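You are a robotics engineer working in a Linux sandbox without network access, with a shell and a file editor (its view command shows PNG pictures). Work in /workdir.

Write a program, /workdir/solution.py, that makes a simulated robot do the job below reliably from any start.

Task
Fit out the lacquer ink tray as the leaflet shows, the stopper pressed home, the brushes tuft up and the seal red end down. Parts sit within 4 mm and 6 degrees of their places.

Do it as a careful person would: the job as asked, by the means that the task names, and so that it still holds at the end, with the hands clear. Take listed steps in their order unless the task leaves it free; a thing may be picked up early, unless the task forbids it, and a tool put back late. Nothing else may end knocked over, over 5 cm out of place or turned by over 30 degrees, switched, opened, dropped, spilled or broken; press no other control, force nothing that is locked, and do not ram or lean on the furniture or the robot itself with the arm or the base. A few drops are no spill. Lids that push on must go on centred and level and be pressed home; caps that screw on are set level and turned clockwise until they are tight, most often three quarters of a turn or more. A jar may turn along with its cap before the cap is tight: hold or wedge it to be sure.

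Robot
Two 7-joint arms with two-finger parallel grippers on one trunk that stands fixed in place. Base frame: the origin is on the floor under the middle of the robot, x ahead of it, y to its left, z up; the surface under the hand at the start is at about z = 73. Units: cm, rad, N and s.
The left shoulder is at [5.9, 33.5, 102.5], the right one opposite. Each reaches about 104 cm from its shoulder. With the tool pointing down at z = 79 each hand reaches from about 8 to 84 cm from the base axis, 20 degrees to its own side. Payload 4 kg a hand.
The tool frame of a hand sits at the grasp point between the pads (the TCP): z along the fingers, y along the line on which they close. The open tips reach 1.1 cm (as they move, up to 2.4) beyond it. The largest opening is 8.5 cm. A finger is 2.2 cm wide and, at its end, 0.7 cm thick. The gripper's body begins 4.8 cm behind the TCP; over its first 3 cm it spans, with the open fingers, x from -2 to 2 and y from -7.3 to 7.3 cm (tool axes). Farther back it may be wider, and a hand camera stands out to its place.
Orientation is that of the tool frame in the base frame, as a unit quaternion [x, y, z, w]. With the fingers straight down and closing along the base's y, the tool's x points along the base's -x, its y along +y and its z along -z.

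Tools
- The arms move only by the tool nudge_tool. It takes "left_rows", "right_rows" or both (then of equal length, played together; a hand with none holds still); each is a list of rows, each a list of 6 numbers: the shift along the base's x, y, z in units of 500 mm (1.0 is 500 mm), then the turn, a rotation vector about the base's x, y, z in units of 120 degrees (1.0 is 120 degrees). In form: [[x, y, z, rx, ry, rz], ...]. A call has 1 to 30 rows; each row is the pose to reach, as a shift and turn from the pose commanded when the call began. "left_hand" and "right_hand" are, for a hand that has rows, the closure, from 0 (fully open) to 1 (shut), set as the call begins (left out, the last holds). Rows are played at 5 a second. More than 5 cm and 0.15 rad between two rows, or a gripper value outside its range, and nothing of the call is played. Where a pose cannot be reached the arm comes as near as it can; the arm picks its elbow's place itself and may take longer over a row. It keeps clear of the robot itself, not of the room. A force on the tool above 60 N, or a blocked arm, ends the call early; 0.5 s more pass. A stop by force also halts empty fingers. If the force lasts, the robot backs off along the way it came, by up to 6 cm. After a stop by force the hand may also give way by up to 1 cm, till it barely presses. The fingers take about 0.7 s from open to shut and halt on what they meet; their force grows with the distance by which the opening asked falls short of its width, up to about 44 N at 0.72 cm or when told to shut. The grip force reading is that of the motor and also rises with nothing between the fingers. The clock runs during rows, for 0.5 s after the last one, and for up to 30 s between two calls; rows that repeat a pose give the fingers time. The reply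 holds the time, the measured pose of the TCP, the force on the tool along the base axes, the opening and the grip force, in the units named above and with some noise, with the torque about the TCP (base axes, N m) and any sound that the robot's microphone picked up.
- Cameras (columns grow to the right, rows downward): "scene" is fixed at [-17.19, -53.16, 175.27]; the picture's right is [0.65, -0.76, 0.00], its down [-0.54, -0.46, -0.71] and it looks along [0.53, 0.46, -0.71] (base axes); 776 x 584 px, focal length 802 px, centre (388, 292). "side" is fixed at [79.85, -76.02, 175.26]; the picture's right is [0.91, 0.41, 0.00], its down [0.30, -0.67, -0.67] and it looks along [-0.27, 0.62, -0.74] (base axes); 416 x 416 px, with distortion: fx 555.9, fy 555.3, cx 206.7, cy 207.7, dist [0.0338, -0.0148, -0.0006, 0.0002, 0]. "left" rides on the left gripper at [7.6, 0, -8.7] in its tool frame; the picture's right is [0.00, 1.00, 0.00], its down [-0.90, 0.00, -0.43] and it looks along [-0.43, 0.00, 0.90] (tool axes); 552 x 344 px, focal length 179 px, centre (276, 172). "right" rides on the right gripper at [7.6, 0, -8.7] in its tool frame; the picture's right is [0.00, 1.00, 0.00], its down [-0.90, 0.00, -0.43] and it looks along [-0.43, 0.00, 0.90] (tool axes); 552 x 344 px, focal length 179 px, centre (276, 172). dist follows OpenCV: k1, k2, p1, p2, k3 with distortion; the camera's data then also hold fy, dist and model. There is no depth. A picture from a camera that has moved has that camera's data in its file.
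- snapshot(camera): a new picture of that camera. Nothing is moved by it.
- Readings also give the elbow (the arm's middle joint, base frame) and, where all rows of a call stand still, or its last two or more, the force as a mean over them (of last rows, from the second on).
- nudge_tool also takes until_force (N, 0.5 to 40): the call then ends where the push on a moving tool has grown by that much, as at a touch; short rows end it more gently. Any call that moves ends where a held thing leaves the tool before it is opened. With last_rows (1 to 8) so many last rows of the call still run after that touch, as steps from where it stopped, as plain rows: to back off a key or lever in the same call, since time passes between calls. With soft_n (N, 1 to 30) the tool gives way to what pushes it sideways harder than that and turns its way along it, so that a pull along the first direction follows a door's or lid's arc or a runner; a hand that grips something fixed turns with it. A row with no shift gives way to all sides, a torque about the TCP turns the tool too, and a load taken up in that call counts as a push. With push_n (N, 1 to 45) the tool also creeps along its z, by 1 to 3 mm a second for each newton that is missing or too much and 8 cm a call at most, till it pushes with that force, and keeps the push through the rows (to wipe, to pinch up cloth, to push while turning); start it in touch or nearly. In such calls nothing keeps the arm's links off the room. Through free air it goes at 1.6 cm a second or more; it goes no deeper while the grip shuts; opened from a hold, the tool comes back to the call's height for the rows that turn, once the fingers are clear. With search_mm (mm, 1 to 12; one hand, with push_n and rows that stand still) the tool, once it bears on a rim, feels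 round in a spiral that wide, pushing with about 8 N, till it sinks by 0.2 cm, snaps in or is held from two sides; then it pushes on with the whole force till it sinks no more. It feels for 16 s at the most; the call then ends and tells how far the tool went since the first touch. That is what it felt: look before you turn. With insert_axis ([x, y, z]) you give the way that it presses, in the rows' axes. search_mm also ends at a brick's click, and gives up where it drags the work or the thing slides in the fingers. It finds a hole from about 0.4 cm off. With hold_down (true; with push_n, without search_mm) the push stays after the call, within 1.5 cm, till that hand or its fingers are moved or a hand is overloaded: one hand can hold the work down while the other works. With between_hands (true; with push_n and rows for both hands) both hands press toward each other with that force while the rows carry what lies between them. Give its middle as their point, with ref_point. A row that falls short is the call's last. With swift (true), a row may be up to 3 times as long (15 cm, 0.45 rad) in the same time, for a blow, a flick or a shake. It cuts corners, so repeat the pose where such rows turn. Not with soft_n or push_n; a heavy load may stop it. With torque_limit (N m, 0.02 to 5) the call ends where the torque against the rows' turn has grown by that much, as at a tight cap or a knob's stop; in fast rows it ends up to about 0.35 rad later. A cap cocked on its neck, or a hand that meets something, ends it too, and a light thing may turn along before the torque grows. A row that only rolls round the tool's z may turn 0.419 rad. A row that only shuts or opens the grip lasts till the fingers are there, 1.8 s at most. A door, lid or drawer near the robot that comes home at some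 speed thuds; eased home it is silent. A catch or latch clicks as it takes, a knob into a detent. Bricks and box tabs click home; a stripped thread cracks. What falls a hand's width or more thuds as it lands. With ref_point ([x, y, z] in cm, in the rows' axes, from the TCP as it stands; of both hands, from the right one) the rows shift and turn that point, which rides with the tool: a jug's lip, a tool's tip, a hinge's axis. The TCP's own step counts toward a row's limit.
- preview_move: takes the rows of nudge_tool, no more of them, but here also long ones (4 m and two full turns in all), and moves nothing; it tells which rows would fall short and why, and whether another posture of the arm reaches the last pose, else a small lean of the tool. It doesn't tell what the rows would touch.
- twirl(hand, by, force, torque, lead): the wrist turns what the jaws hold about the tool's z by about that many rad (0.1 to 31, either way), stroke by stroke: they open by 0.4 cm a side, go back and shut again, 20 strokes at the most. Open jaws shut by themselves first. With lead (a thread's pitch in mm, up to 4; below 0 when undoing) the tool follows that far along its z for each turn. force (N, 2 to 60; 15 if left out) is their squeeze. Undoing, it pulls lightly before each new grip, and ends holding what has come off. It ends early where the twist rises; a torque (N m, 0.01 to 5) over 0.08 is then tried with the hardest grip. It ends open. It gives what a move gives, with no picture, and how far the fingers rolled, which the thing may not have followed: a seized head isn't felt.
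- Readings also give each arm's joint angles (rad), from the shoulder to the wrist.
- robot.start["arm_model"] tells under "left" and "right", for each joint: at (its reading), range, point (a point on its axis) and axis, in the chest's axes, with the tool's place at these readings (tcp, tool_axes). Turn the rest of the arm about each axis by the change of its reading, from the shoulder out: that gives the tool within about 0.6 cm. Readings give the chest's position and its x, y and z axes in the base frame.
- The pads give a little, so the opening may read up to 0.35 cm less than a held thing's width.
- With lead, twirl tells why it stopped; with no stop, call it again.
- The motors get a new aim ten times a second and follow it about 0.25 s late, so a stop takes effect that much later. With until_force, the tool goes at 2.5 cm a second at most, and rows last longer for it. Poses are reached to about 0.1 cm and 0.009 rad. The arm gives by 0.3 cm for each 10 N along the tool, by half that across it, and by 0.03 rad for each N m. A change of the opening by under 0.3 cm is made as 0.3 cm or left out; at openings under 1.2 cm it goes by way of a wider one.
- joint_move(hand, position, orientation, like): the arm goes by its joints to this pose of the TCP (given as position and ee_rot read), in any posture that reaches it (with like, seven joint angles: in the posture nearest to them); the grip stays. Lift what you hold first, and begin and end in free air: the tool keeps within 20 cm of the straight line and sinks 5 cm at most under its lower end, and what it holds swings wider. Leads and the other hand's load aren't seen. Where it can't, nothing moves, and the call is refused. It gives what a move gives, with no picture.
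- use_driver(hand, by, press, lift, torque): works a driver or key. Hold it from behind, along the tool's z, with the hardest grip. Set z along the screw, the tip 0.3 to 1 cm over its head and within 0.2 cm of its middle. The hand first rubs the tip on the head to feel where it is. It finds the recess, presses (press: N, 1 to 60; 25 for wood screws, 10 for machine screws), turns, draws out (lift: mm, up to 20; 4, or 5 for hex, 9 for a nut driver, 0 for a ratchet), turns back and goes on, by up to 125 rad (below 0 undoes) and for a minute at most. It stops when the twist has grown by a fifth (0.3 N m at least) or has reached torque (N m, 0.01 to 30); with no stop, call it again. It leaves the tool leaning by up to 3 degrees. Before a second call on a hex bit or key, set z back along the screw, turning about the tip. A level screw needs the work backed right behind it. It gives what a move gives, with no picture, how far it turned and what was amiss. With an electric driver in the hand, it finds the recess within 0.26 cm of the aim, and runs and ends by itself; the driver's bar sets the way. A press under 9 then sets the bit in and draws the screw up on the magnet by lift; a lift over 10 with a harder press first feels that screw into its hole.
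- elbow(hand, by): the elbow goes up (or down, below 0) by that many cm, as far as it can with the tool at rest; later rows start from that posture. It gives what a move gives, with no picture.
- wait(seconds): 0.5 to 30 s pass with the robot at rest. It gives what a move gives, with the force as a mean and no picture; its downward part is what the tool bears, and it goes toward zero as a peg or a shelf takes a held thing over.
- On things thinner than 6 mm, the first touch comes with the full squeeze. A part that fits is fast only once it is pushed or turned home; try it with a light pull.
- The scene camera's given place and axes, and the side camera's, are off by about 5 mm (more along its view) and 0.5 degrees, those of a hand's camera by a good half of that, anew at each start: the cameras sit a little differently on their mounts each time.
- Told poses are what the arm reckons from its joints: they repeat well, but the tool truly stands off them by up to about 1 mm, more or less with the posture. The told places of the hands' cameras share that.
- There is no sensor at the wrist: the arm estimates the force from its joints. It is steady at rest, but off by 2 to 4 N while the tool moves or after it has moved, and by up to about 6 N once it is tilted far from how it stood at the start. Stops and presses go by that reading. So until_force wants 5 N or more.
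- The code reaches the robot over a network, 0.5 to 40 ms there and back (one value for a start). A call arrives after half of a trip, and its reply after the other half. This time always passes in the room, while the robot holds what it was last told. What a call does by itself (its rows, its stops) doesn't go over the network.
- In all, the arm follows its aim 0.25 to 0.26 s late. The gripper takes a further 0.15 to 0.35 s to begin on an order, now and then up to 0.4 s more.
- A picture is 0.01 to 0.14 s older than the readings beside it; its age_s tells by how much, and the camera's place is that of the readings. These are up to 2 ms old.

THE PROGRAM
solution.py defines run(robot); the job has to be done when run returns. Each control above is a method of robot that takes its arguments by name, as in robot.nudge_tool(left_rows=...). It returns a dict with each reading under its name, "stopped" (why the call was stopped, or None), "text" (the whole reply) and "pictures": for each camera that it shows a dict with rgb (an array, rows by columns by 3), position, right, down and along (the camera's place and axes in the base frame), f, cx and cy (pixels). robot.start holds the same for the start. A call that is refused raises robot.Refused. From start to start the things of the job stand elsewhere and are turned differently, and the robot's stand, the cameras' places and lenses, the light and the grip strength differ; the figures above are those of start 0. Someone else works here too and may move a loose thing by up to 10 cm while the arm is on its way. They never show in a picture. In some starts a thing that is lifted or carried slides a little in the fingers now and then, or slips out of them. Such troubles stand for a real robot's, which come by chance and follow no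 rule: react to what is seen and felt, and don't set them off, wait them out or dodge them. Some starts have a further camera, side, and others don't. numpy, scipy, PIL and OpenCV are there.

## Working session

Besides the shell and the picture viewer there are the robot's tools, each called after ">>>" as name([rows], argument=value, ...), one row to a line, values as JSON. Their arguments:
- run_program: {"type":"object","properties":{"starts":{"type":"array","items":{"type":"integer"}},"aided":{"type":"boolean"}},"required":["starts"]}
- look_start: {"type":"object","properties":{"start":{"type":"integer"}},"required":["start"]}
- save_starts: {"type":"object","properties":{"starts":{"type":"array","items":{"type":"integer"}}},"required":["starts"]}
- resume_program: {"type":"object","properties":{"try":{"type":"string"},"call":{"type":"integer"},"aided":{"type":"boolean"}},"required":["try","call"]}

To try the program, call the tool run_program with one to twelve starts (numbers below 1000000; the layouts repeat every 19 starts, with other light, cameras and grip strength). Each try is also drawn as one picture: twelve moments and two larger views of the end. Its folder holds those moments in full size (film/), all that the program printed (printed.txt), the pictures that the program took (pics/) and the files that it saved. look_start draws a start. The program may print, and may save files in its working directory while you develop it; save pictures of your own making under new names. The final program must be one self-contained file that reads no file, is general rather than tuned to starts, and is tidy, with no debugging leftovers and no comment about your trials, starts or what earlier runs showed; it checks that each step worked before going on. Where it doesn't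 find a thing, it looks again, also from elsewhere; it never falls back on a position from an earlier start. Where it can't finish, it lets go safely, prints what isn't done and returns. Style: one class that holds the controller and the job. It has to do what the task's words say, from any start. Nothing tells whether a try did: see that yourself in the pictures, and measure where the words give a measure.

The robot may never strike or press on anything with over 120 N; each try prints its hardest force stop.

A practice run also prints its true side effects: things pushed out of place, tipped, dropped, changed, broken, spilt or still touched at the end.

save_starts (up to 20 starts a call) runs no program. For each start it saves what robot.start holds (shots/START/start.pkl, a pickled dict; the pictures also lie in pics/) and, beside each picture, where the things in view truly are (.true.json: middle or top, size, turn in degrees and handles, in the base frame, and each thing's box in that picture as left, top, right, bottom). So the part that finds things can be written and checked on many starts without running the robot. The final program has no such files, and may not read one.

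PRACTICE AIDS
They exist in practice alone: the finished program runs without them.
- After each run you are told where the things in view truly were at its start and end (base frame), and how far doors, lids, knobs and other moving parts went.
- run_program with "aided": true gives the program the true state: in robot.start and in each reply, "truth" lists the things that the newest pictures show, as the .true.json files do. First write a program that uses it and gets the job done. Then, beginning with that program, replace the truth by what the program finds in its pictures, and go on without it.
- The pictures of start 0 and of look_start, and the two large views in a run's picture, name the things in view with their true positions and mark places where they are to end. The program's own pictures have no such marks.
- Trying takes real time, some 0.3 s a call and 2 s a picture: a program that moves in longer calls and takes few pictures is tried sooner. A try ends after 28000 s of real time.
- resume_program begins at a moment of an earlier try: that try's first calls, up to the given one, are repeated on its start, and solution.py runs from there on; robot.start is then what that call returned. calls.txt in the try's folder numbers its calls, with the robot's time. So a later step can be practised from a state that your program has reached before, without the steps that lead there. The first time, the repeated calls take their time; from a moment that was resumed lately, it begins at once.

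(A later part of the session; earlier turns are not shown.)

View /workdir/v/a.png

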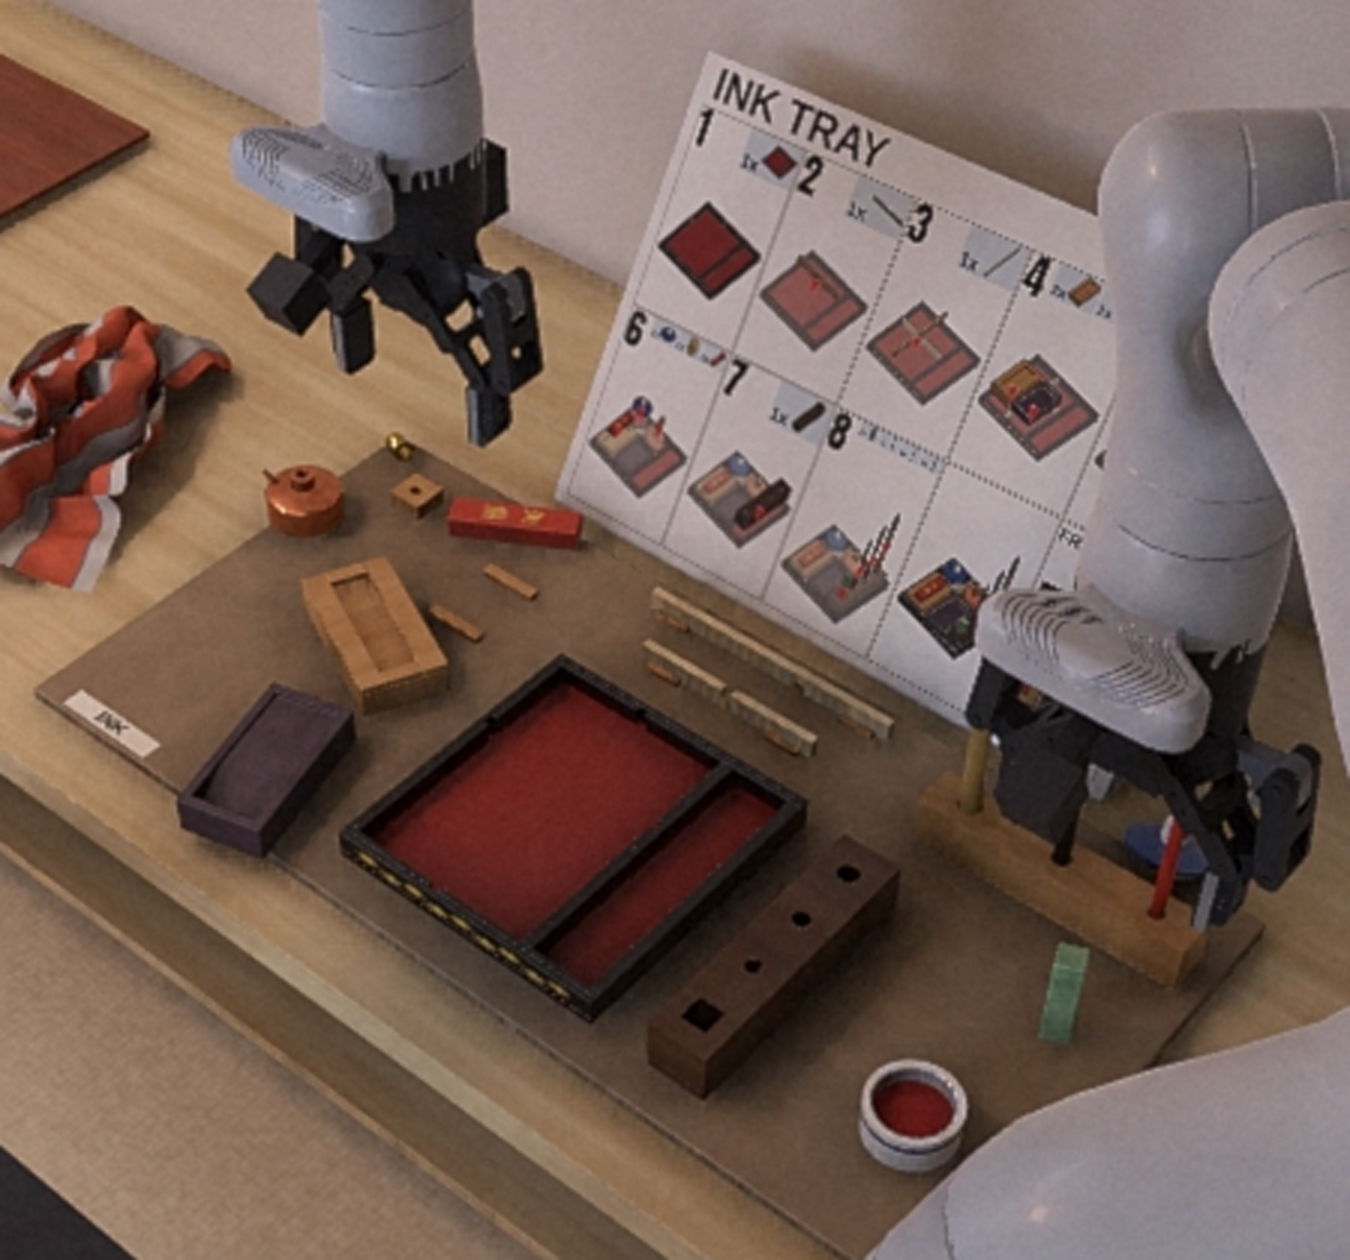

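View /workdir/v/b.png

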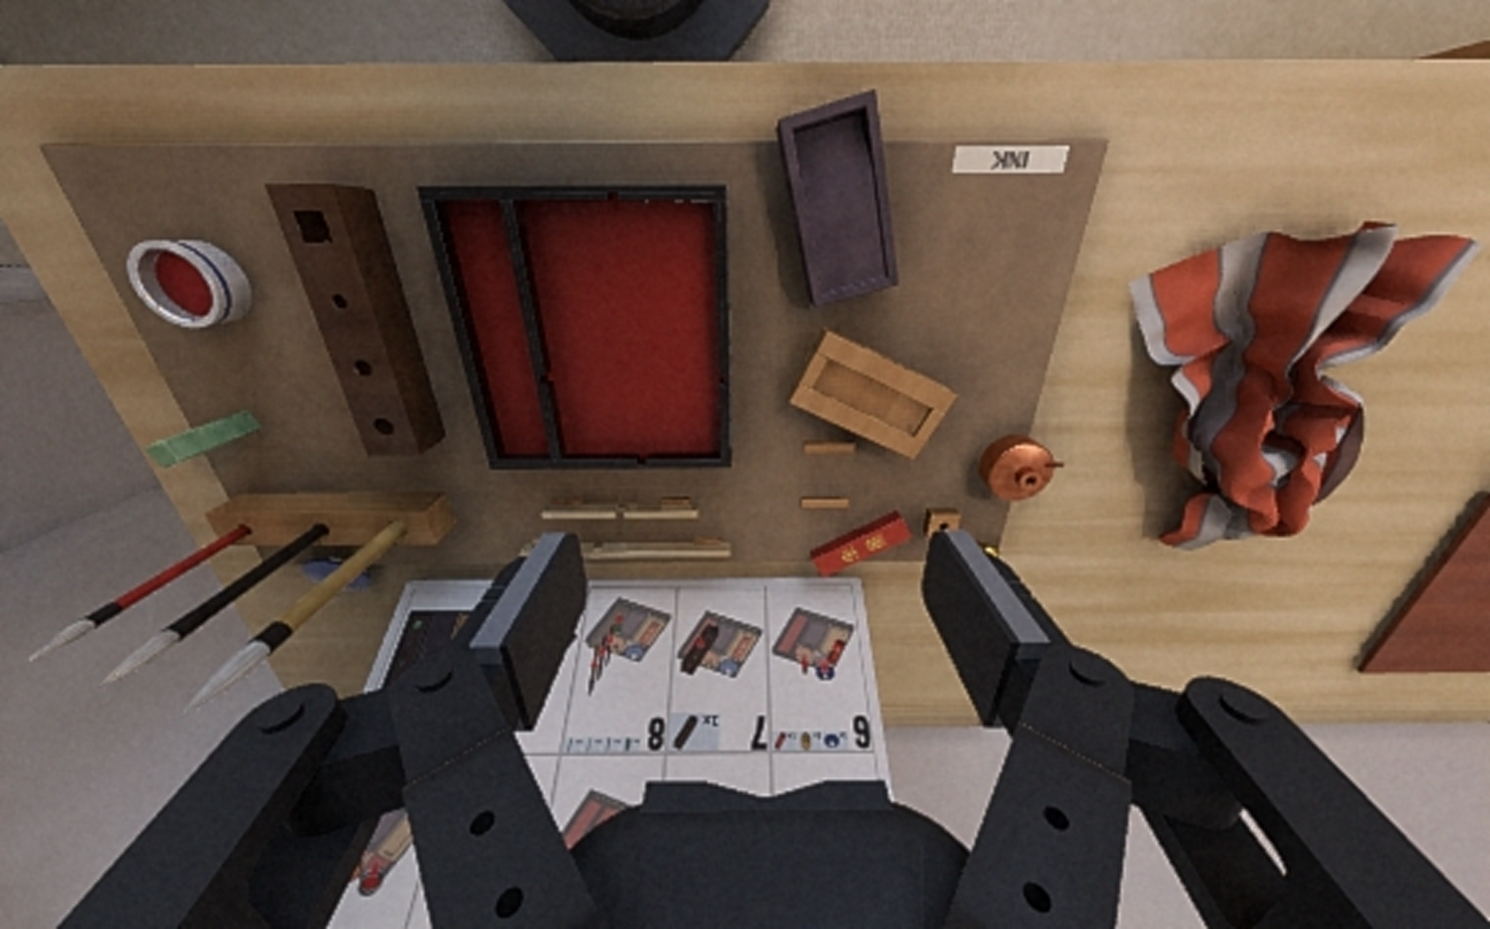

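```bash
cd /workdir; python3 -c "
import json,glob
names=None
T={}
for s in range(19):
    d={}
    for f in glob.glob(f'shots/{s}/pics/*.true.json'):
        for t in json.load(open(f))['things']: d[t['name']]=t
    T[s]=d
alln=sorted(set(n for d in T.values() for n in d))
for n in alln:
    print(n)
    for s in range(19):
        t=T[s].get(n)
        if t: print('   ',s,t['centre'],t['size'],t['yaw'],t['tilt'],t['foot_top_z'],{k:v for k,v in t.items() if k not in('name','centre','size','yaw','tilt','foot_top_z','box')} or '')
"
```

```text
bamboo writing brush
    0 [65.0, -10.0, 83.8] [1.3, 1.3, 19.1] -90.0 0 [74.3, 93.4] 
    1 [60.0, -15.0, 83.8] [1.3, 1.3, 19.1] -90.0 0 [74.3, 93.4] 
    2 [60.0, -15.0, 83.8] [1.3, 1.3, 19.1] -90.0 0 [74.3, 93.4] 
    3 [60.0, -30.0, 83.8] [1.3, 1.3, 19.1] -90.0 0 [74.3, 93.4] 
    4 [55.0, -25.0, 83.8] [1.3, 1.3, 19.1] -90.0 0 [74.3, 93.4] 
    5 [70.0, -15.0, 83.8] [1.3, 1.3, 19.1] -90.0 0 [74.3, 93.4] 
    6 [65.0, -15.0, 83.8] [1.3, 1.3, 19.1] -90.0 0 [74.3, 93.4] 
    7 [75.0, -25.0, 83.8] [1.3, 1.3, 19.1] -90.0 0 [74.3, 93.4] 
    8 [75.0, -25.0, 83.8] [1.3, 1.3, 19.1] -90.0 0 [74.3, 93.4] 
    9 [65.0, -20.0, 83.8] [1.3, 1.3, 19.1] -90.0 0 [74.3, 93.4] 
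    10 [60.0, -15.0, 83.8] [1.3, 1.3, 19.1] -90.0 0 [74.3, 93.4] 
    11 [55.0, -20.0, 83.8] [1.3, 1.3, 19.1] -90.0 0 [74.3, 93.4] 
    12 [60.0, -15.0, 83.8] [1.3, 1.3, 19.1] -90.0 0 [74.3, 93.4] 
    13 [70.0, -20.0, 83.8] [1.3, 1.3, 19.1] -90.0 0 [74.3, 93.4] 
    14 [60.0, -15.0, 83.8] [1.3, 1.3, 19.1] -90.0 0 [74.3, 93.4] 
    15 [70.0, -10.0, 83.8] [1.3, 1.3, 19.1] -90.0 0 [74.3, 93.4] 
    16 [65.0, -15.0, 83.8] [1.3, 1.3, 19.1] -90.0 0 [74.3, 93.4] 
    17 [60.0, -30.0, 83.8] [1.3, 1.3, 19.1] -90.0 0 [74.3, 93.4] 
    18 [70.0, -15.0, 83.8] [1.3, 1.3, 19.1] -90.0 0 [74.3, 93.4] 
black writing brush
    0 [65.0, -16.0, 83.0] [1.1, 1.1, 17.4] -90.0 0 [74.3, 91.7] 
    1 [60.0, -21.0, 83.0] [1.1, 1.1, 17.4] -90.0 0 [74.3, 91.7] 
    2 [60.0, -21.0, 83.0] [1.1, 1.1, 17.4] -90.0 0 [74.3, 91.7] 
    3 [60.0, -36.0, 83.0] [1.1, 1.1, 17.4] -90.0 0 [74.3, 91.7] 
    4 [55.0, -31.0, 83.0] [1.1, 1.1, 17.4] -90.0 0 [74.3, 91.7] 
    5 [70.0, -21.0, 83.0] [1.1, 1.1, 17.4] -90.0 0 [74.3, 91.7] 
    6 [65.0, -21.0, 83.0] [1.1, 1.1, 17.4] -90.0 0 [74.3, 91.7] 
    7 [75.0, -31.0, 83.0] [1.1, 1.1, 17.4] -90.0 0 [74.3, 91.7] 
    8 [75.0, -31.0, 83.0] [1.1, 1.1, 17.4] -90.0 0 [74.3, 91.7] 
    9 [65.0, -26.0, 83.0] [1.1, 1.1, 17.4] -90.0 0 [74.3, 91.7] 
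    10 [60.0, -21.0, 83.0] [1.1, 1.1, 17.4] -90.0 0 [74.3, 91.7] 
    11 [55.0, -26.0, 83.0] [1.1, 1.1, 17.4] -90.0 0 [74.3, 91.7] 
    12 [60.0, -21.0, 83.0] [1.1, 1.1, 17.4] -90.0 0 [74.3, 91.7] 
    13 [70.0, -26.0, 83.0] [1.1, 1.1, 17.4] -90.0 0 [74.3, 91.7] 
    14 [60.0, -21.0, 83.0] [1.1, 1.1, 17.4] -90.0 0 [74.3, 91.7] 
    15 [70.0, -16.0, 83.0] [1.1, 1.1, 17.4] -90.0 0 [74.3, 91.7] 
    16 [65.0, -21.0, 83.0] [1.1, 1.1, 17.4] -90.0 0 [74.3, 91.7] 
    17 [60.0, -36.0, 83.0] [1.1, 1.1, 17.4] -90.0 0 [74.3, 91.7] 
    18 [70.0, -21.0, 83.0] [1.1, 1.1, 17.4] -90.0 0 [74.3, 91.7] 
blue porcelain lid
    0 [71.9, -19.2, 74.9] [5.2, 5.2, 2.6] -88.0 23 [72.7, 77.2] 
    1 [46.3, -23.5, 75.2] [5.2, 5.2, 2.6] 115.0 0 [73.9, 76.5] 
    2 [40.7, -29.1, 75.2] [5.2, 5.2, 2.6] -32.0 0 [73.9, 76.5] 
    3 [37.0, -47.0, 74.9] [5.2, 5.2, 2.6] -8.0 21 [72.6, 77.2] 
    4 [37.9, -40.5, 75.2] [5.2, 5.2, 2.6] -95.0 0 [73.9, 76.5] 
    5 [61.2, -18.0, 75.2] [5.2, 5.2, 2.6] -138.0 0 [73.9, 76.5] 
    6 [51.5, -28.8, 75.2] [5.2, 5.2, 2.6] -99.0 0 [73.9, 76.5] 
    7 [50.6, -40.2, 75.2] [5.2, 5.2, 2.6] 140.0 0 [73.9, 76.5] 
    8 [54.8, -29.8, 75.2] [5.2, 5.2, 2.6] -156.0 0 [73.9, 76.5] 
    9 [55.3, -33.9, 75.2] [5.2, 5.2, 2.6] 26.0 0 [73.9, 76.5] 
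    10 [50.8, -32.5, 74.8] [5.2, 5.2, 2.6] 87.0 17 [72.8, 76.9] 
    11 [45.4, -28.0, 75.2] [5.2, 5.2, 2.6] 136.0 0 [73.9, 76.5] 
    12 [47.0, -30.1, 75.2] [5.2, 5.2, 2.6] -178.0 0 [73.9, 76.5] 
    13 [44.5, -27.8, 75.2] [5.2, 5.2, 2.6] -81.0 0 [73.9, 76.5] 
    14 [49.3, -29.8, 75.2] [5.2, 5.2, 2.6] -169.0 0 [73.9, 76.5] 
    15 [52.2, -24.7, 75.2] [5.2, 5.2, 2.6] 2.0 0 [73.9, 76.5] 
    16 [53.8, -27.8, 75.2] [5.2, 5.2, 2.6] 138.0 0 [73.9, 76.5] 
    17 [41.4, -36.8, 75.2] [5.2, 5.2, 2.6] -78.0 0 [73.9, 76.5] 
    18 [62.2, -26.4, 75.2] [5.2, 5.2, 2.6] 10.0 0 [73.9, 76.5] 
brass stopper
    0 [69.3, 38.1, 74.6] [1.5, 1.5, 2.4] 3.0 94 [73.7, 75.6] 
    1 [50.9, 23.8, 74.6] [1.5, 1.5, 2.4] 105.0 94 [73.7, 75.6] 
    2 [62.7, 32.6, 74.6] [1.5, 1.5, 2.4] 105.0 94 [73.7, 75.6] 
    3 [54.5, 8.2, 74.6] [1.5, 1.5, 2.4] 50.0 94 [73.7, 75.6] 
    4 [50.1, 4.4, 74.6] [1.5, 1.5, 2.4] 145.0 94 [73.7, 75.6] 
    5 [69.7, 1.9, 74.6] [1.5, 1.5, 2.4] -47.0 94 [73.7, 75.6] 
    6 [62.5, 22.8, 74.6] [1.5, 1.5, 2.4] -34.0 94 [73.7, 75.6] 
    7 [62.8, 15.8, 74.6] [1.5, 1.5, 2.4] -62.0 94 [73.7, 75.6] 
    8 [72.8, 5.6, 74.6] [1.5, 1.5, 2.4] 58.0 94 [73.7, 75.6] 
    9 [50.0, 23.6, 74.6] [1.5, 1.5, 2.4] -26.0 94 [73.7, 75.6] 
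    10 [30.3, 23.4, 73.7] [1.5, 1.5, 2.4] -122.0 94 [72.8, 74.7] 
    11 [60.5, 13.7, 74.6] [1.5, 1.5, 2.4] 5.0 94 [73.7, 75.6] 
    12 [57.7, 17.0, 74.6] [1.5, 1.5, 2.4] -170.0 94 [73.7, 75.6] 
    13 [79.2, 29.6, 73.7] [1.5, 1.5, 2.4] -55.0 94 [72.8, 74.7] 
    14 [66.8, 33.7, 73.9] [1.5, 1.5, 2.4] 9.0 107 [72.7, 75.2] 
    15 [65.3, 27.2, 74.6] [1.5, 1.5, 2.4] 152.0 94 [73.7, 75.6] 
    16 [54.9, 13.3, 74.6] [1.5, 1.5, 2.4] -132.0 94 [73.7, 75.6] 
    17 [59.4, 11.2, 74.6] [1.5, 1.5, 2.4] -8.0 94 [73.7, 75.6] 
    18 [44.2, 14.6, 74.6] [1.5, 1.5, 2.4] -157.0 94 [73.7, 75.6] 
copper water dropper
    0 [60.9, 38.8, 75.6] [5.2, 5.0, 3.5] 118.0 0 [73.9, 77.4] 
    1 [57.0, 32.4, 75.6] [5.2, 5.0, 3.5] 42.0 0 [73.9, 77.4] 
    2 [51.5, 30.4, 75.6] [5.2, 5.0, 3.5] -176.0 0 [73.9, 77.4] 
    3 [67.6, 13.9, 75.3] [5.2, 5.0, 3.5] 46.0 16 [72.6, 78.0] 
    4 [50.4, 21.7, 75.6] [5.2, 5.0, 3.5] -13.0 0 [73.9, 77.4] 
    5 [65.8, 29.4, 75.6] [5.2, 5.0, 3.5] 71.0 0 [73.9, 77.4] 
    6 [58.3, 33.6, 75.6] [5.2, 5.0, 3.5] -124.0 0 [73.9, 77.4] 
    7 [65.1, 6.3, 75.6] [5.2, 5.0, 3.5] 156.0 0 [73.9, 77.4] 
    8 [71.5, 22.0, 75.6] [5.2, 5.0, 3.5] 77.0 0 [73.9, 77.4] 
    9 [58.0, 26.0, 75.6] [5.2, 5.0, 3.5] -173.0 0 [73.9, 77.4] 
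    10 [33.3, 30.2, 75.5] [5.2, 5.0, 3.5] 6.0 22 [72.8, 78.2] 
    11 [57.9, 28.6, 75.6] [5.2, 5.0, 3.5] 98.0 0 [73.9, 77.4] 
    12 [45.6, 16.2, 75.6] [5.2, 5.0, 3.5] -9.0 0 [73.9, 77.4] 
    13 [62.7, 27.9, 75.6] [5.2, 5.0, 3.5] -110.0 0 [73.9, 77.4] 
    14 [56.2, 23.4, 75.6] [5.2, 5.0, 3.5] 54.0 0 [73.9, 77.4] 
    15 [67.0, 35.7, 75.6] [5.2, 5.0, 3.5] 76.0 0 [73.9, 77.4] 
    16 [56.5, 31.0, 75.6] [5.2, 5.0, 3.5] -90.0 0 [73.9, 77.4] 
    17 [54.0, 13.9, 75.6] [5.2, 5.0, 3.5] -90.0 0 [73.9, 77.4] 
    18 [67.0, 30.5, 75.6] [5.2, 5.0, 3.5] -46.0 0 [73.9, 77.4] 
green stone seal
    0 [57.2, -21.2, 77.0] [1.6, 1.6, 6.2] -158.0 0 [73.9, 80.1] 
    1 [60.4, -30.7, 77.0] [1.6, 1.6, 6.2] 11.0 0 [73.9, 80.1] 
    2 [65.6, -11.7, 77.0] [1.6, 1.6, 6.2] -179.0 0 [73.9, 80.1] 
    3 [55.7, -25.6, 77.0] [1.6, 1.6, 6.2] -89.0 0 [73.9, 80.1] 
    4 [32.6, -29.0, 77.0] [1.6, 1.6, 6.2] -131.0 0 [73.9, 80.1] 
    5 [73.8, -29.5, 77.0] [1.6, 1.6, 6.2] 112.0 0 [73.9, 80.1] 
    6 [71.6, -32.2, 76.1] [1.6, 1.6, 6.2] 136.0 0 [73.0, 79.2] 
    7 [56.7, -34.1, 77.0] [1.6, 1.6, 6.2] 12.0 0 [73.9, 80.1] 
    8 [51.3, -39.4, 77.0] [1.6, 1.6, 6.2] -55.0 0 [73.9, 80.1] 
    9 [48.9, -33.5, 77.0] [1.6, 1.6, 6.2] -9.0 0 [73.9, 80.1] 
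    10 [57.6, -23.9, 77.0] [1.6, 1.6, 6.2] 4.0 0 [73.9, 80.1] 
    11 [29.1, -32.8, 77.0] [1.6, 1.6, 6.2] 79.0 0 [73.9, 80.1] 
    12 [64.4, -10.0, 77.0] [1.6, 1.6, 6.2] -82.0 0 [73.9, 80.1] 
    13 [62.4, -16.0, 77.0] [1.6, 1.6, 6.2] -80.0 0 [73.9, 80.1] 
    14 [64.2, -27.7, 77.0] [1.6, 1.6, 6.2] 158.0 0 [73.9, 80.1] 
    15 [42.8, -12.0, 76.1] [1.6, 1.6, 6.2] 126.0 0 [73.0, 79.2] 
    16 [66.1, -35.0, 73.8] [1.6, 1.6, 6.2] 179.0 90 [73.0, 74.6] 
    17 [45.2, -47.9, 76.1] [1.6, 1.6, 6.2] -6.0 0 [73.0, 79.2] 
    18 [45.2, -25.9, 77.0] [1.6, 1.6, 6.2] 1.0 0 [73.9, 80.1] 
ink kit board
    0 [55.0, 7.0, 75.0] [66.0, 32.0, 4.1] -90.0 0 [73.0, 77.1] 
    1 [50.0, 2.0, 75.0] [66.0, 32.0, 4.1] -90.0 0 [73.0, 77.1] 
    2 [50.0, 2.0, 75.0] [66.0, 32.0, 4.1] -90.0 0 [73.0, 77.1] 
    3 [50.0, -13.0, 75.0] [66.0, 32.0, 4.1] -90.0 0 [73.0, 77.1] 
    4 [45.0, -8.0, 75.0] [66.0, 32.0, 4.1] -90.0 0 [73.0, 77.1] 
    5 [60.0, 2.0, 75.0] [66.0, 32.0, 4.1] -90.0 0 [73.0, 77.1] 
    6 [55.0, 2.0, 75.0] [66.0, 32.0, 4.1] -90.0 0 [73.0, 77.1] 
    7 [65.0, -8.0, 75.0] [66.0, 32.0, 4.1] -90.0 0 [73.0, 77.1] 
    8 [65.0, -8.0, 75.0] [66.0, 32.0, 4.1] -90.0 0 [73.0, 77.1] 
    9 [55.0, -3.0, 75.0] [66.0, 32.0, 4.1] -90.0 0 [73.0, 77.1] 
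    10 [50.0, 2.0, 75.0] [66.0, 32.0, 4.1] -90.0 0 [73.0, 77.1] 
    11 [45.0, -3.0, 75.0] [66.0, 32.0, 4.1] -90.0 0 [73.0, 77.1] 
    12 [50.0, 2.0, 75.0] [66.0, 32.0, 4.1] -90.0 0 [73.0, 77.1] 
    13 [60.0, -3.0, 75.0] [66.0, 32.0, 4.1] -90.0 0 [73.0, 77.1] 
    14 [50.0, 2.0, 75.0] [66.0, 32.0, 4.1] -90.0 0 [73.0, 77.1] 
    15 [60.0, 7.0, 75.0] [66.0, 32.0, 4.1] -90.0 0 [73.0, 77.1] 
    16 [55.0, 2.0, 75.0] [66.0, 32.0, 4.1] -90.0 0 [73.0, 77.1] 
    17 [50.0, -13.0, 75.0] [66.0, 32.0, 4.1] -90.0 0 [73.0, 77.1] 
    18 [60.0, 2.0, 75.0] [66.0, 32.0, 4.1] -90.0 0 [73.0, 77.1] 
ink stick rest
    0 [54.9, 26.5, 75.1] [5.6, 10.6, 2.4] -26.0 0 [73.9, 76.3] 
    1 [38.4, 31.5, 75.1] [5.6, 10.6, 2.4] 82.0 0 [73.9, 76.3] 
    2 [41.3, 31.7, 75.1] [5.6, 10.6, 2.4] 22.0 0 [73.9, 76.3] 
    3 [45.4, 12.4, 75.1] [5.6, 10.6, 2.4] -74.0 0 [73.9, 76.3] 
    4 [35.0, 19.6, 75.1] [5.6, 10.6, 2.4] -32.0 0 [73.9, 76.3] 
    5 [47.3, 31.5, 75.1] [5.6, 10.6, 2.4] -137.0 0 [73.9, 76.3] 
    6 [45.6, 32.7, 75.1] [5.6, 10.6, 2.4] 23.0 0 [73.9, 76.3] 
    7 [51.0, 21.5, 75.1] [5.6, 10.6, 2.4] 39.0 0 [73.9, 76.3] 
    8 [53.8, 20.2, 75.1] [5.6, 10.6, 2.4] -68.0 0 [73.9, 76.3] 
    9 [41.4, 26.9, 75.1] [5.6, 10.6, 2.4] -169.0 0 [73.9, 76.3] 
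    10 [43.0, 32.8, 75.1] [5.6, 10.6, 2.4] 26.0 0 [73.9, 76.3] 
    11 [38.9, 25.9, 75.1] [5.6, 10.6, 2.4] -48.0 0 [73.9, 76.3] 
    12 [41.0, 32.8, 75.1] [5.6, 10.6, 2.4] -66.0 0 [73.9, 76.3] 
    13 [50.1, 23.9, 75.1] [5.6, 10.6, 2.4] 78.0 0 [73.9, 76.3] 
    14 [42.5, 28.0, 75.1] [5.6, 10.6, 2.4] -90.0 0 [73.9, 76.3] 
    15 [47.3, 34.1, 75.1] [5.6, 10.6, 2.4] 85.0 0 [73.9, 76.3] 
    16 [44.8, 31.3, 75.1] [5.6, 10.6, 2.4] 148.0 0 [73.9, 76.3] 
    17 [42.5, 13.0, 75.1] [5.6, 10.6, 2.4] -90.0 0 [73.9, 76.3] 
    18 [50.2, 29.5, 75.1] [5.6, 10.6, 2.4] -72.0 0 [73.9, 76.3] 
ink tray leaflet
    4 [73.0, -7.7, 86.3] [42.0, 19.3, 26.5] -91.0 0 [73.0, 99.5] 
lacquer ink tray
    0 [51.0, 7.0, 74.9] [18.6, 19.0, 2.0] -90.0 0 [73.9, 75.9] 
    1 [46.0, 2.0, 74.9] [18.6, 19.0, 2.0] -90.0 0 [73.9, 75.9] 
    2 [46.0, 2.0, 74.9] [18.6, 19.0, 2.0] -90.0 0 [73.9, 75.9] 
    3 [46.0, -13.0, 74.9] [18.6, 19.0, 2.0] -90.0 0 [73.9, 75.9] 
    5 [56.0, 2.0, 74.9] [18.6, 19.0, 2.0] -90.0 0 [73.9, 75.9] 
    6 [51.0, 2.0, 74.9] [18.6, 19.0, 2.0] -90.0 0 [73.9, 75.9] 
    7 [61.0, -8.0, 74.9] [18.6, 19.0, 2.0] -90.0 0 [73.9, 75.9] 
    8 [61.0, -8.0, 74.9] [18.6, 19.0, 2.0] -90.0 0 [73.9, 75.9] 
    9 [51.0, -3.0, 74.9] [18.6, 19.0, 2.0] -90.0 0 [73.9, 75.9] 
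    10 [46.0, 2.0, 74.9] [18.6, 19.0, 2.0] -90.0 0 [73.9, 75.9] 
    11 [41.0, -3.0, 74.9] [18.6, 19.0, 2.0] -90.0 0 [73.9, 75.9] 
    12 [46.0, 2.0, 74.9] [18.6, 19.0, 2.0] -90.0 0 [73.9, 75.9] 
    13 [56.0, -3.0, 74.9] [18.6, 19.0, 2.0] -90.0 0 [73.9, 75.9] 
    14 [46.0, 2.0, 74.9] [18.6, 19.0, 2.0] -90.0 0 [73.9, 75.9] 
    15 [56.0, 7.0, 74.9] [18.6, 19.0, 2.0] -90.0 0 [73.9, 75.9] 
    16 [51.0, 2.0, 74.9] [18.6, 19.0, 2.0] -90.0 0 [73.9, 75.9] 
    17 [46.0, -13.0, 74.9] [18.6, 19.0, 2.0] -90.0 0 [73.9, 75.9] 
    18 [56.0, 2.0, 74.9] [18.6, 19.0, 2.0] -90.0 0 [73.9, 75.9] 
long divider
    0 [69.0, 7.0, 74.6] [18.0, 0.6, 1.4] -90.0 0 [73.9, 75.3] 
    1 [64.0, 2.0, 74.6] [18.0, 0.6, 1.4] -90.0 0 [73.9, 75.3] 
    2 [57.9, 5.9, 74.6] [18.0, 0.6, 1.4] -92.0 0 [73.9, 75.3] 
    3 [64.0, -13.0, 74.6] [18.0, 0.6, 1.4] -90.0 0 [73.9, 75.3] 
    4 [60.3, -15.7, 74.6] [18.0, 0.6, 1.4] 93.0 0 [73.9, 75.3] 
    5 [74.0, 2.0, 74.6] [18.0, 0.6, 1.4] -90.0 0 [73.9, 75.3] 
    6 [69.0, 2.0, 74.6] [18.0, 0.6, 1.4] -90.0 0 [73.9, 75.3] 
    7 [79.0, -8.0, 74.6] [18.0, 0.6, 1.4] -90.0 0 [73.9, 75.3] 
    8 [79.0, -8.0, 74.6] [18.0, 0.6, 1.4] -90.0 0 [73.9, 75.3] 
    9 [69.0, -3.0, 74.6] [18.0, 0.6, 1.4] -90.0 0 [73.9, 75.3] 
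    10 [64.0, 2.0, 74.6] [18.0, 0.6, 1.4] -90.0 0 [73.9, 75.3] 
    11 [59.0, -3.0, 74.6] [18.0, 0.6, 1.4] -90.0 0 [73.9, 75.3] 
    12 [64.0, 2.0, 74.6] [18.0, 0.6, 1.4] -90.0 0 [73.9, 75.3] 
    13 [74.0, -3.0, 74.6] [18.0, 0.6, 1.4] -90.0 0 [73.9, 75.3] 
    14 [64.0, 2.0, 74.6] [18.0, 0.6, 1.4] -90.0 0 [73.9, 75.3] 
    15 [74.0, 7.0, 74.6] [18.0, 0.6, 1.4] -90.0 0 [73.9, 75.3] 
    16 [69.0, 2.0, 74.6] [18.0, 0.6, 1.4] -90.0 0 [73.9, 75.3] 
    17 [65.3, -20.6, 74.6] [18.0, 0.6, 1.4] -87.0 0 [73.9, 75.3] 
    18 [74.0, 2.0, 74.6] [18.0, 0.6, 1.4] -90.0 0 [73.9, 75.3] 
purple inkstone
    0 [42.8, 23.3, 75.1] [5.6, 10.6, 2.5] 104.0 0 [73.9, 76.4] 
    1 [42.5, 18.5, 75.1] [5.6, 10.6, 2.5] -90.0 0 [73.9, 76.4] 
    2 [45.9, 16.9, 75.1] [5.6, 10.6, 2.5] -73.0 0 [73.9, 76.4] 
    3 [42.5, 3.5, 75.1] [5.6, 10.6, 2.5] -90.0 0 [73.9, 76.4] 
    4 [37.5, 8.5, 75.1] [5.6, 10.6, 2.5] -90.0 0 [73.9, 76.4] 
    5 [55.9, 19.9, 75.1] [5.6, 10.6, 2.5] -75.0 0 [73.9, 76.4] 
    6 [47.5, 18.5, 75.1] [5.6, 10.6, 2.5] -90.0 0 [73.9, 76.4] 
    7 [52.8, 9.5, 75.1] [5.6, 10.6, 2.5] -75.0 0 [73.9, 76.4] 
    8 [57.5, 8.5, 75.1] [5.6, 10.6, 2.5] -90.0 0 [73.9, 76.4] 
    9 [40.0, 13.2, 75.1] [5.6, 10.6, 2.5] -174.0 0 [73.9, 76.4] 
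    10 [38.1, 16.3, 75.1] [5.6, 10.6, 2.5] -85.0 0 [73.9, 76.4] 
    11 [37.5, 13.5, 75.1] [5.6, 10.6, 2.5] -90.0 0 [73.9, 76.4] 
    12 [35.6, 21.9, 75.1] [5.6, 10.6, 2.5] 95.0 0 [73.9, 76.4] 
    13 [47.1, 14.7, 75.1] [5.6, 10.6, 2.5] 93.0 0 [73.9, 76.4] 
    14 [42.5, 18.5, 75.1] [5.6, 10.6, 2.5] -90.0 0 [73.9, 76.4] 
    15 [49.2, 23.3, 75.1] [5.6, 10.6, 2.5] 11.0 0 [73.9, 76.4] 
    16 [42.3, 17.9, 75.1] [5.6, 10.6, 2.5] -75.0 0 [73.9, 76.4] 
    17 [42.5, 3.5, 75.1] [5.6, 10.6, 2.5] -90.0 0 [73.9, 76.4] 
    18 [45.6, 19.8, 75.1] [5.6, 10.6, 2.5] 91.0 0 [73.9, 76.4] 
red writing brush
    0 [65.0, -22.0, 82.1] [0.9, 0.9, 15.7] -90.0 0 [74.3, 90.0] 
    1 [60.0, -27.0, 82.1] [0.9, 0.9, 15.7] -90.0 0 [74.3, 90.0] 
    2 [60.0, -27.0, 82.1] [0.9, 0.9, 15.7] -90.0 0 [74.3, 90.0] 
    3 [60.0, -42.0, 82.1] [0.9, 0.9, 15.7] -90.0 0 [74.3, 90.0] 
    4 [55.0, -37.0, 82.1] [0.9, 0.9, 15.7] -90.0 0 [74.3, 90.0] 
    5 [70.0, -27.0, 82.1] [0.9, 0.9, 15.7] -90.0 0 [74.3, 90.0] 
    6 [65.0, -27.0, 82.1] [0.9, 0.9, 15.7] -90.0 0 [74.3, 90.0] 
    7 [75.0, -37.0, 82.1] [0.9, 0.9, 15.7] -90.0 0 [74.3, 90.0] 
    8 [75.0, -37.0, 82.1] [0.9, 0.9, 15.7] -90.0 0 [74.3, 90.0] 
    9 [65.0, -32.0, 82.1] [0.9, 0.9, 15.7] -90.0 0 [74.3, 90.0] 
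    10 [60.0, -27.0, 82.1] [0.9, 0.9, 15.7] -90.0 0 [74.3, 90.0] 
    11 [55.0, -32.0, 82.1] [0.9, 0.9, 15.7] -90.0 0 [74.3, 90.0] 
    12 [60.0, -27.0, 82.1] [0.9, 0.9, 15.7] -90.0 0 [74.3, 90.0] 
    13 [70.0, -32.0, 82.1] [0.9, 0.9, 15.7] -90.0 0 [74.3, 90.0] 
    14 [60.0, -27.0, 82.1] [0.9, 0.9, 15.7] -90.0 0 [74.3, 90.0] 
    15 [70.0, -22.0, 82.1] [0.9, 0.9, 15.7] -90.0 0 [74.3, 90.0] 
    16 [65.0, -27.0, 82.1] [0.9, 0.9, 15.7] -90.0 0 [74.3, 90.0] 
    17 [60.0, -42.0, 82.1] [0.9, 0.9, 15.7] -90.0 0 [74.3, 90.0] 
    18 [70.0, -27.0, 82.1] [0.9, 0.9, 15.7] -90.0 0 [74.3, 90.0] 
seal paste pot
    0 [47.0, -19.0, 75.1] [5.2, 5.2, 2.5] 77.0 0 [73.9, 76.4] 
    1 [34.9, -21.8, 75.1] [5.2, 5.2, 2.5] 76.0 0 [73.9, 76.4] 
    2 [46.7, -19.6, 75.1] [5.2, 5.2, 2.5] -6.0 0 [73.9, 76.4] 
    3 [67.1, -41.9, 74.9] [5.2, 5.2, 2.5] 147.0 16 [72.7, 77.1] 
    4 [47.6, -39.7, 75.1] [5.2, 5.2, 2.5] 82.0 0 [73.9, 76.4] 
    5 [58.8, -31.6, 75.0] [5.2, 5.2, 2.5] 147.0 20 [72.6, 77.4] 
    6 [40.6, -24.7, 75.1] [5.2, 5.2, 2.5] 81.0 0 [73.9, 76.4] 
    7 [68.1, -39.9, 75.1] [5.2, 5.2, 2.5] 107.0 0 [73.9, 76.4] 
    8 [66.4, -41.3, 75.1] [5.2, 5.2, 2.5] 78.0 24 [72.7, 77.5] 
    9 [70.7, -35.3, 75.1] [5.2, 5.2, 2.5] 42.0 0 [73.9, 76.4] 
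    10 [35.2, -28.6, 75.1] [5.2, 5.2, 2.5] -178.0 0 [73.9, 76.4] 
    11 [36.0, -24.7, 75.1] [5.2, 5.2, 2.5] 83.0 0 [73.9, 76.4] 
    12 [38.5, -24.9, 75.1] [5.2, 5.2, 2.5] 150.0 0 [73.9, 76.4] 
    13 [63.9, -36.8, 74.9] [5.2, 5.2, 2.5] 171.0 19 [72.8, 77.1] 
    14 [37.6, -32.4, 74.8] [5.2, 5.2, 2.5] -101.0 15 [72.8, 76.8] 
    15 [65.4, -14.9, 75.1] [5.2, 5.2, 2.5] 85.0 0 [73.9, 76.4] 
    16 [43.5, -20.5, 75.1] [5.2, 5.2, 2.5] -90.0 0 [73.9, 76.4] 
    17 [32.8, -39.2, 74.9] [5.2, 5.2, 2.5] 73.0 16 [72.8, 77.0] 
    18 [53.1, -27.0, 75.1] [5.2, 5.2, 2.5] 106.0 0 [73.9, 76.4] 
short divider
    0 [65.0, 7.0, 74.6] [12.8, 0.6, 1.4] -90.0 0 [73.9, 75.3] 
    1 [60.0, 2.0, 74.6] [12.8, 0.6, 1.4] -90.0 0 [73.9, 75.3] 
    2 [60.0, 2.0, 74.6] [12.8, 0.6, 1.4] -90.0 0 [73.9, 75.3] 
    3 [58.2, -6.6, 74.6] [12.8, 0.6, 1.4] -81.0 0 [73.9, 75.3] 
    4 [55.0, -8.0, 74.6] [12.8, 0.6, 1.4] -90.0 0 [73.9, 75.3] 
    5 [77.4, 25.6, 74.4] [12.8, 0.6, 1.4] -1.0 7 [73.0, 75.9] 
    6 [65.0, 2.0, 74.6] [12.8, 0.6, 1.4] -90.0 0 [73.9, 75.3] 
    7 [66.5, -29.4, 74.6] [12.8, 0.6, 1.4] -4.0 0 [73.9, 75.3] 
    8 [75.0, -8.0, 74.6] [12.8, 0.6, 1.4] -90.0 0 [73.9, 75.3] 
    9 [65.0, -3.0, 74.6] [12.8, 0.6, 1.4] -90.0 0 [73.9, 75.3] 
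    10 [58.2, 6.5, 74.6] [12.8, 0.6, 1.4] 91.0 0 [73.9, 75.3] 
    11 [55.0, -3.0, 74.6] [12.8, 0.6, 1.4] -90.0 0 [73.9, 75.3] 
    12 [64.7, -22.3, 74.6] [12.8, 0.6, 1.4] -98.0 0 [73.9, 75.3] 
    13 [70.0, -3.0, 74.6] [12.8, 0.6, 1.4] -90.0 0 [73.9, 75.3] 
    14 [60.0, 2.0, 74.6] [12.8, 0.6, 1.4] -90.0 0 [73.9, 75.3] 
    15 [70.0, 7.0, 74.6] [12.8, 0.6, 1.4] -90.0 0 [73.9, 75.3] 
    16 [61.4, -16.2, 74.6] [12.8, 0.6, 1.4] -87.0 0 [73.9, 75.3] 
    17 [64.8, 3.7, 74.6] [12.8, 0.6, 1.4] -73.0 0 [73.9, 75.3] 
    18 [70.0, 2.0, 74.6] [12.8, 0.6, 1.4] -90.0 0 [73.9, 75.3] 
vermilion ink stick
    0 [68.5, 27.2, 74.6] [2.2, 8.4, 1.5] -150.0 0 [73.9, 75.4] 
    1 [64.6, 18.1, 74.6] [2.2, 8.4, 1.5] -7.0 0 [73.9, 75.4] 
    2 [61.0, 22.1, 75.0] [2.2, 8.4, 1.5] 163.0 11 [73.9, 76.2] 
    3 [55.0, 16.1, 74.6] [2.2, 8.4, 1.5] -11.0 0 [73.9, 75.4] 
    4 [54.0, 12.1, 74.9] [2.2, 8.4, 1.5] -71.0 19 [73.9, 76.0] 
    5 [57.6, 32.6, 74.6] [2.2, 8.4, 1.5] 160.0 0 [73.9, 75.4] 
    6 [60.5, 15.3, 75.0] [2.2, 8.4, 1.5] -69.0 4 [73.9, 76.0] 
    7 [73.7, 8.2, 75.2] [2.2, 8.4, 1.5] -23.0 13 [73.9, 76.5] 
    8 [76.7, 13.2, 75.0] [2.2, 8.4, 1.5] 121.0 7 [73.9, 76.1] 
    9 [52.7, 13.3, 74.6] [2.2, 8.4, 1.5] 23.0 0 [73.9, 75.4] 
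    10 [52.6, 28.2, 74.6] [2.2, 8.4, 1.5] -40.0 0 [73.9, 75.4] 
    11 [51.5, 18.2, 74.6] [2.2, 8.4, 1.5] 93.0 0 [73.9, 75.4] 
    12 [52.5, 19.9, 74.6] [2.2, 8.4, 1.5] -19.0 0 [73.9, 75.4] 
    13 [68.7, 15.5, 75.2] [2.2, 8.4, 1.5] 64.0 8 [73.9, 76.5] 
    14 [31.4, 29.0, 74.1] [2.2, 8.4, 1.5] -7.0 90 [73.0, 75.2] 
    15 [76.1, 35.8, 74.7] [2.2, 8.4, 1.5] -27.0 21 [73.0, 76.4] 
    16 [65.3, 16.5, 75.0] [2.2, 8.4, 1.5] -37.0 29 [73.8, 76.2] 
    17 [54.4, 6.2, 75.2] [2.2, 8.4, 1.5] -111.0 15 [73.9, 76.6] 
    18 [66.8, 22.4, 75.0] [2.2, 8.4, 1.5] 118.0 5 [73.9, 76.2] 
walnut brush stand
    0 [50.0, -8.0, 75.7] [3.8, 17.0, 3.6] -90.0 0 [73.9, 77.5] 
    1 [45.0, -13.0, 75.7] [3.8, 17.0, 3.6] -90.0 0 [73.9, 77.5] 
    2 [45.0, -13.0, 75.7] [3.8, 17.0, 3.6] -90.0 0 [73.9, 77.5] 
    3 [46.8, -40.9, 75.7] [3.8, 17.0, 3.6] -178.0 0 [73.9, 77.5] 
    4 [40.0, -23.0, 75.7] [3.8, 17.0, 3.6] -90.0 0 [73.9, 77.5] 
    5 [56.5, -10.7, 75.7] [3.8, 17.0, 3.6] -90.0 0 [73.9, 77.5] 
    6 [52.0, -12.1, 75.7] [3.8, 17.0, 3.6] -100.0 0 [73.9, 77.5] 
    7 [60.0, -23.0, 75.7] [3.8, 17.0, 3.6] -90.0 0 [73.9, 77.5] 
    8 [60.0, -23.0, 75.7] [3.8, 17.0, 3.6] -90.0 0 [73.9, 77.5] 
    9 [47.0, -21.1, 75.7] [3.8, 17.0, 3.6] 64.0 0 [73.9, 77.5] 
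    10 [45.0, -13.0, 75.7] [3.8, 17.0, 3.6] -90.0 0 [73.9, 77.5] 
    11 [40.0, -18.0, 75.7] [3.8, 17.0, 3.6] -90.0 0 [73.9, 77.5] 
    12 [43.1, -12.0, 75.7] [3.8, 17.0, 3.6] -80.0 0 [73.9, 77.5] 
    13 [49.6, -17.0, 75.7] [3.8, 17.0, 3.6] 94.0 0 [73.9, 77.5] 
    14 [42.3, -19.7, 75.7] [3.8, 17.0, 3.6] -120.0 0 [73.9, 77.5] 
    15 [55.0, -8.0, 75.7] [3.8, 17.0, 3.6] -90.0 0 [73.9, 77.5] 
    16 [50.0, -13.0, 75.7] [3.8, 17.0, 3.6] -90.0 0 [73.9, 77.5] 
    17 [47.2, -28.4, 75.7] [3.8, 17.0, 3.6] 77.0 0 [73.9, 77.5] 
    18 [55.0, -13.0, 75.7] [3.8, 17.0, 3.6] -90.0 0 [73.9, 77.5] 
```

```bash
cd /workdir; python3 -c "
import cv2,numpy as np
for k,(a,b) in enumerate([(0,6),(6,12),(12,18)]):
    ims=[cv2.resize(cv2.imread(f'shots/{s}/pics/000_scene.png'),(776,584)) for s in range(a,b)]
    for i,im in enumerate(ims): cv2.putText(im,str(a+i),(10,30),0,1,(0,255,255),2)
    cv2.imwrite(f'v/m{k}.png',np.vstack([np.hstack(ims[i:i+2]) for i in (0,2,4)]))
"
```

```text
(no output)
```

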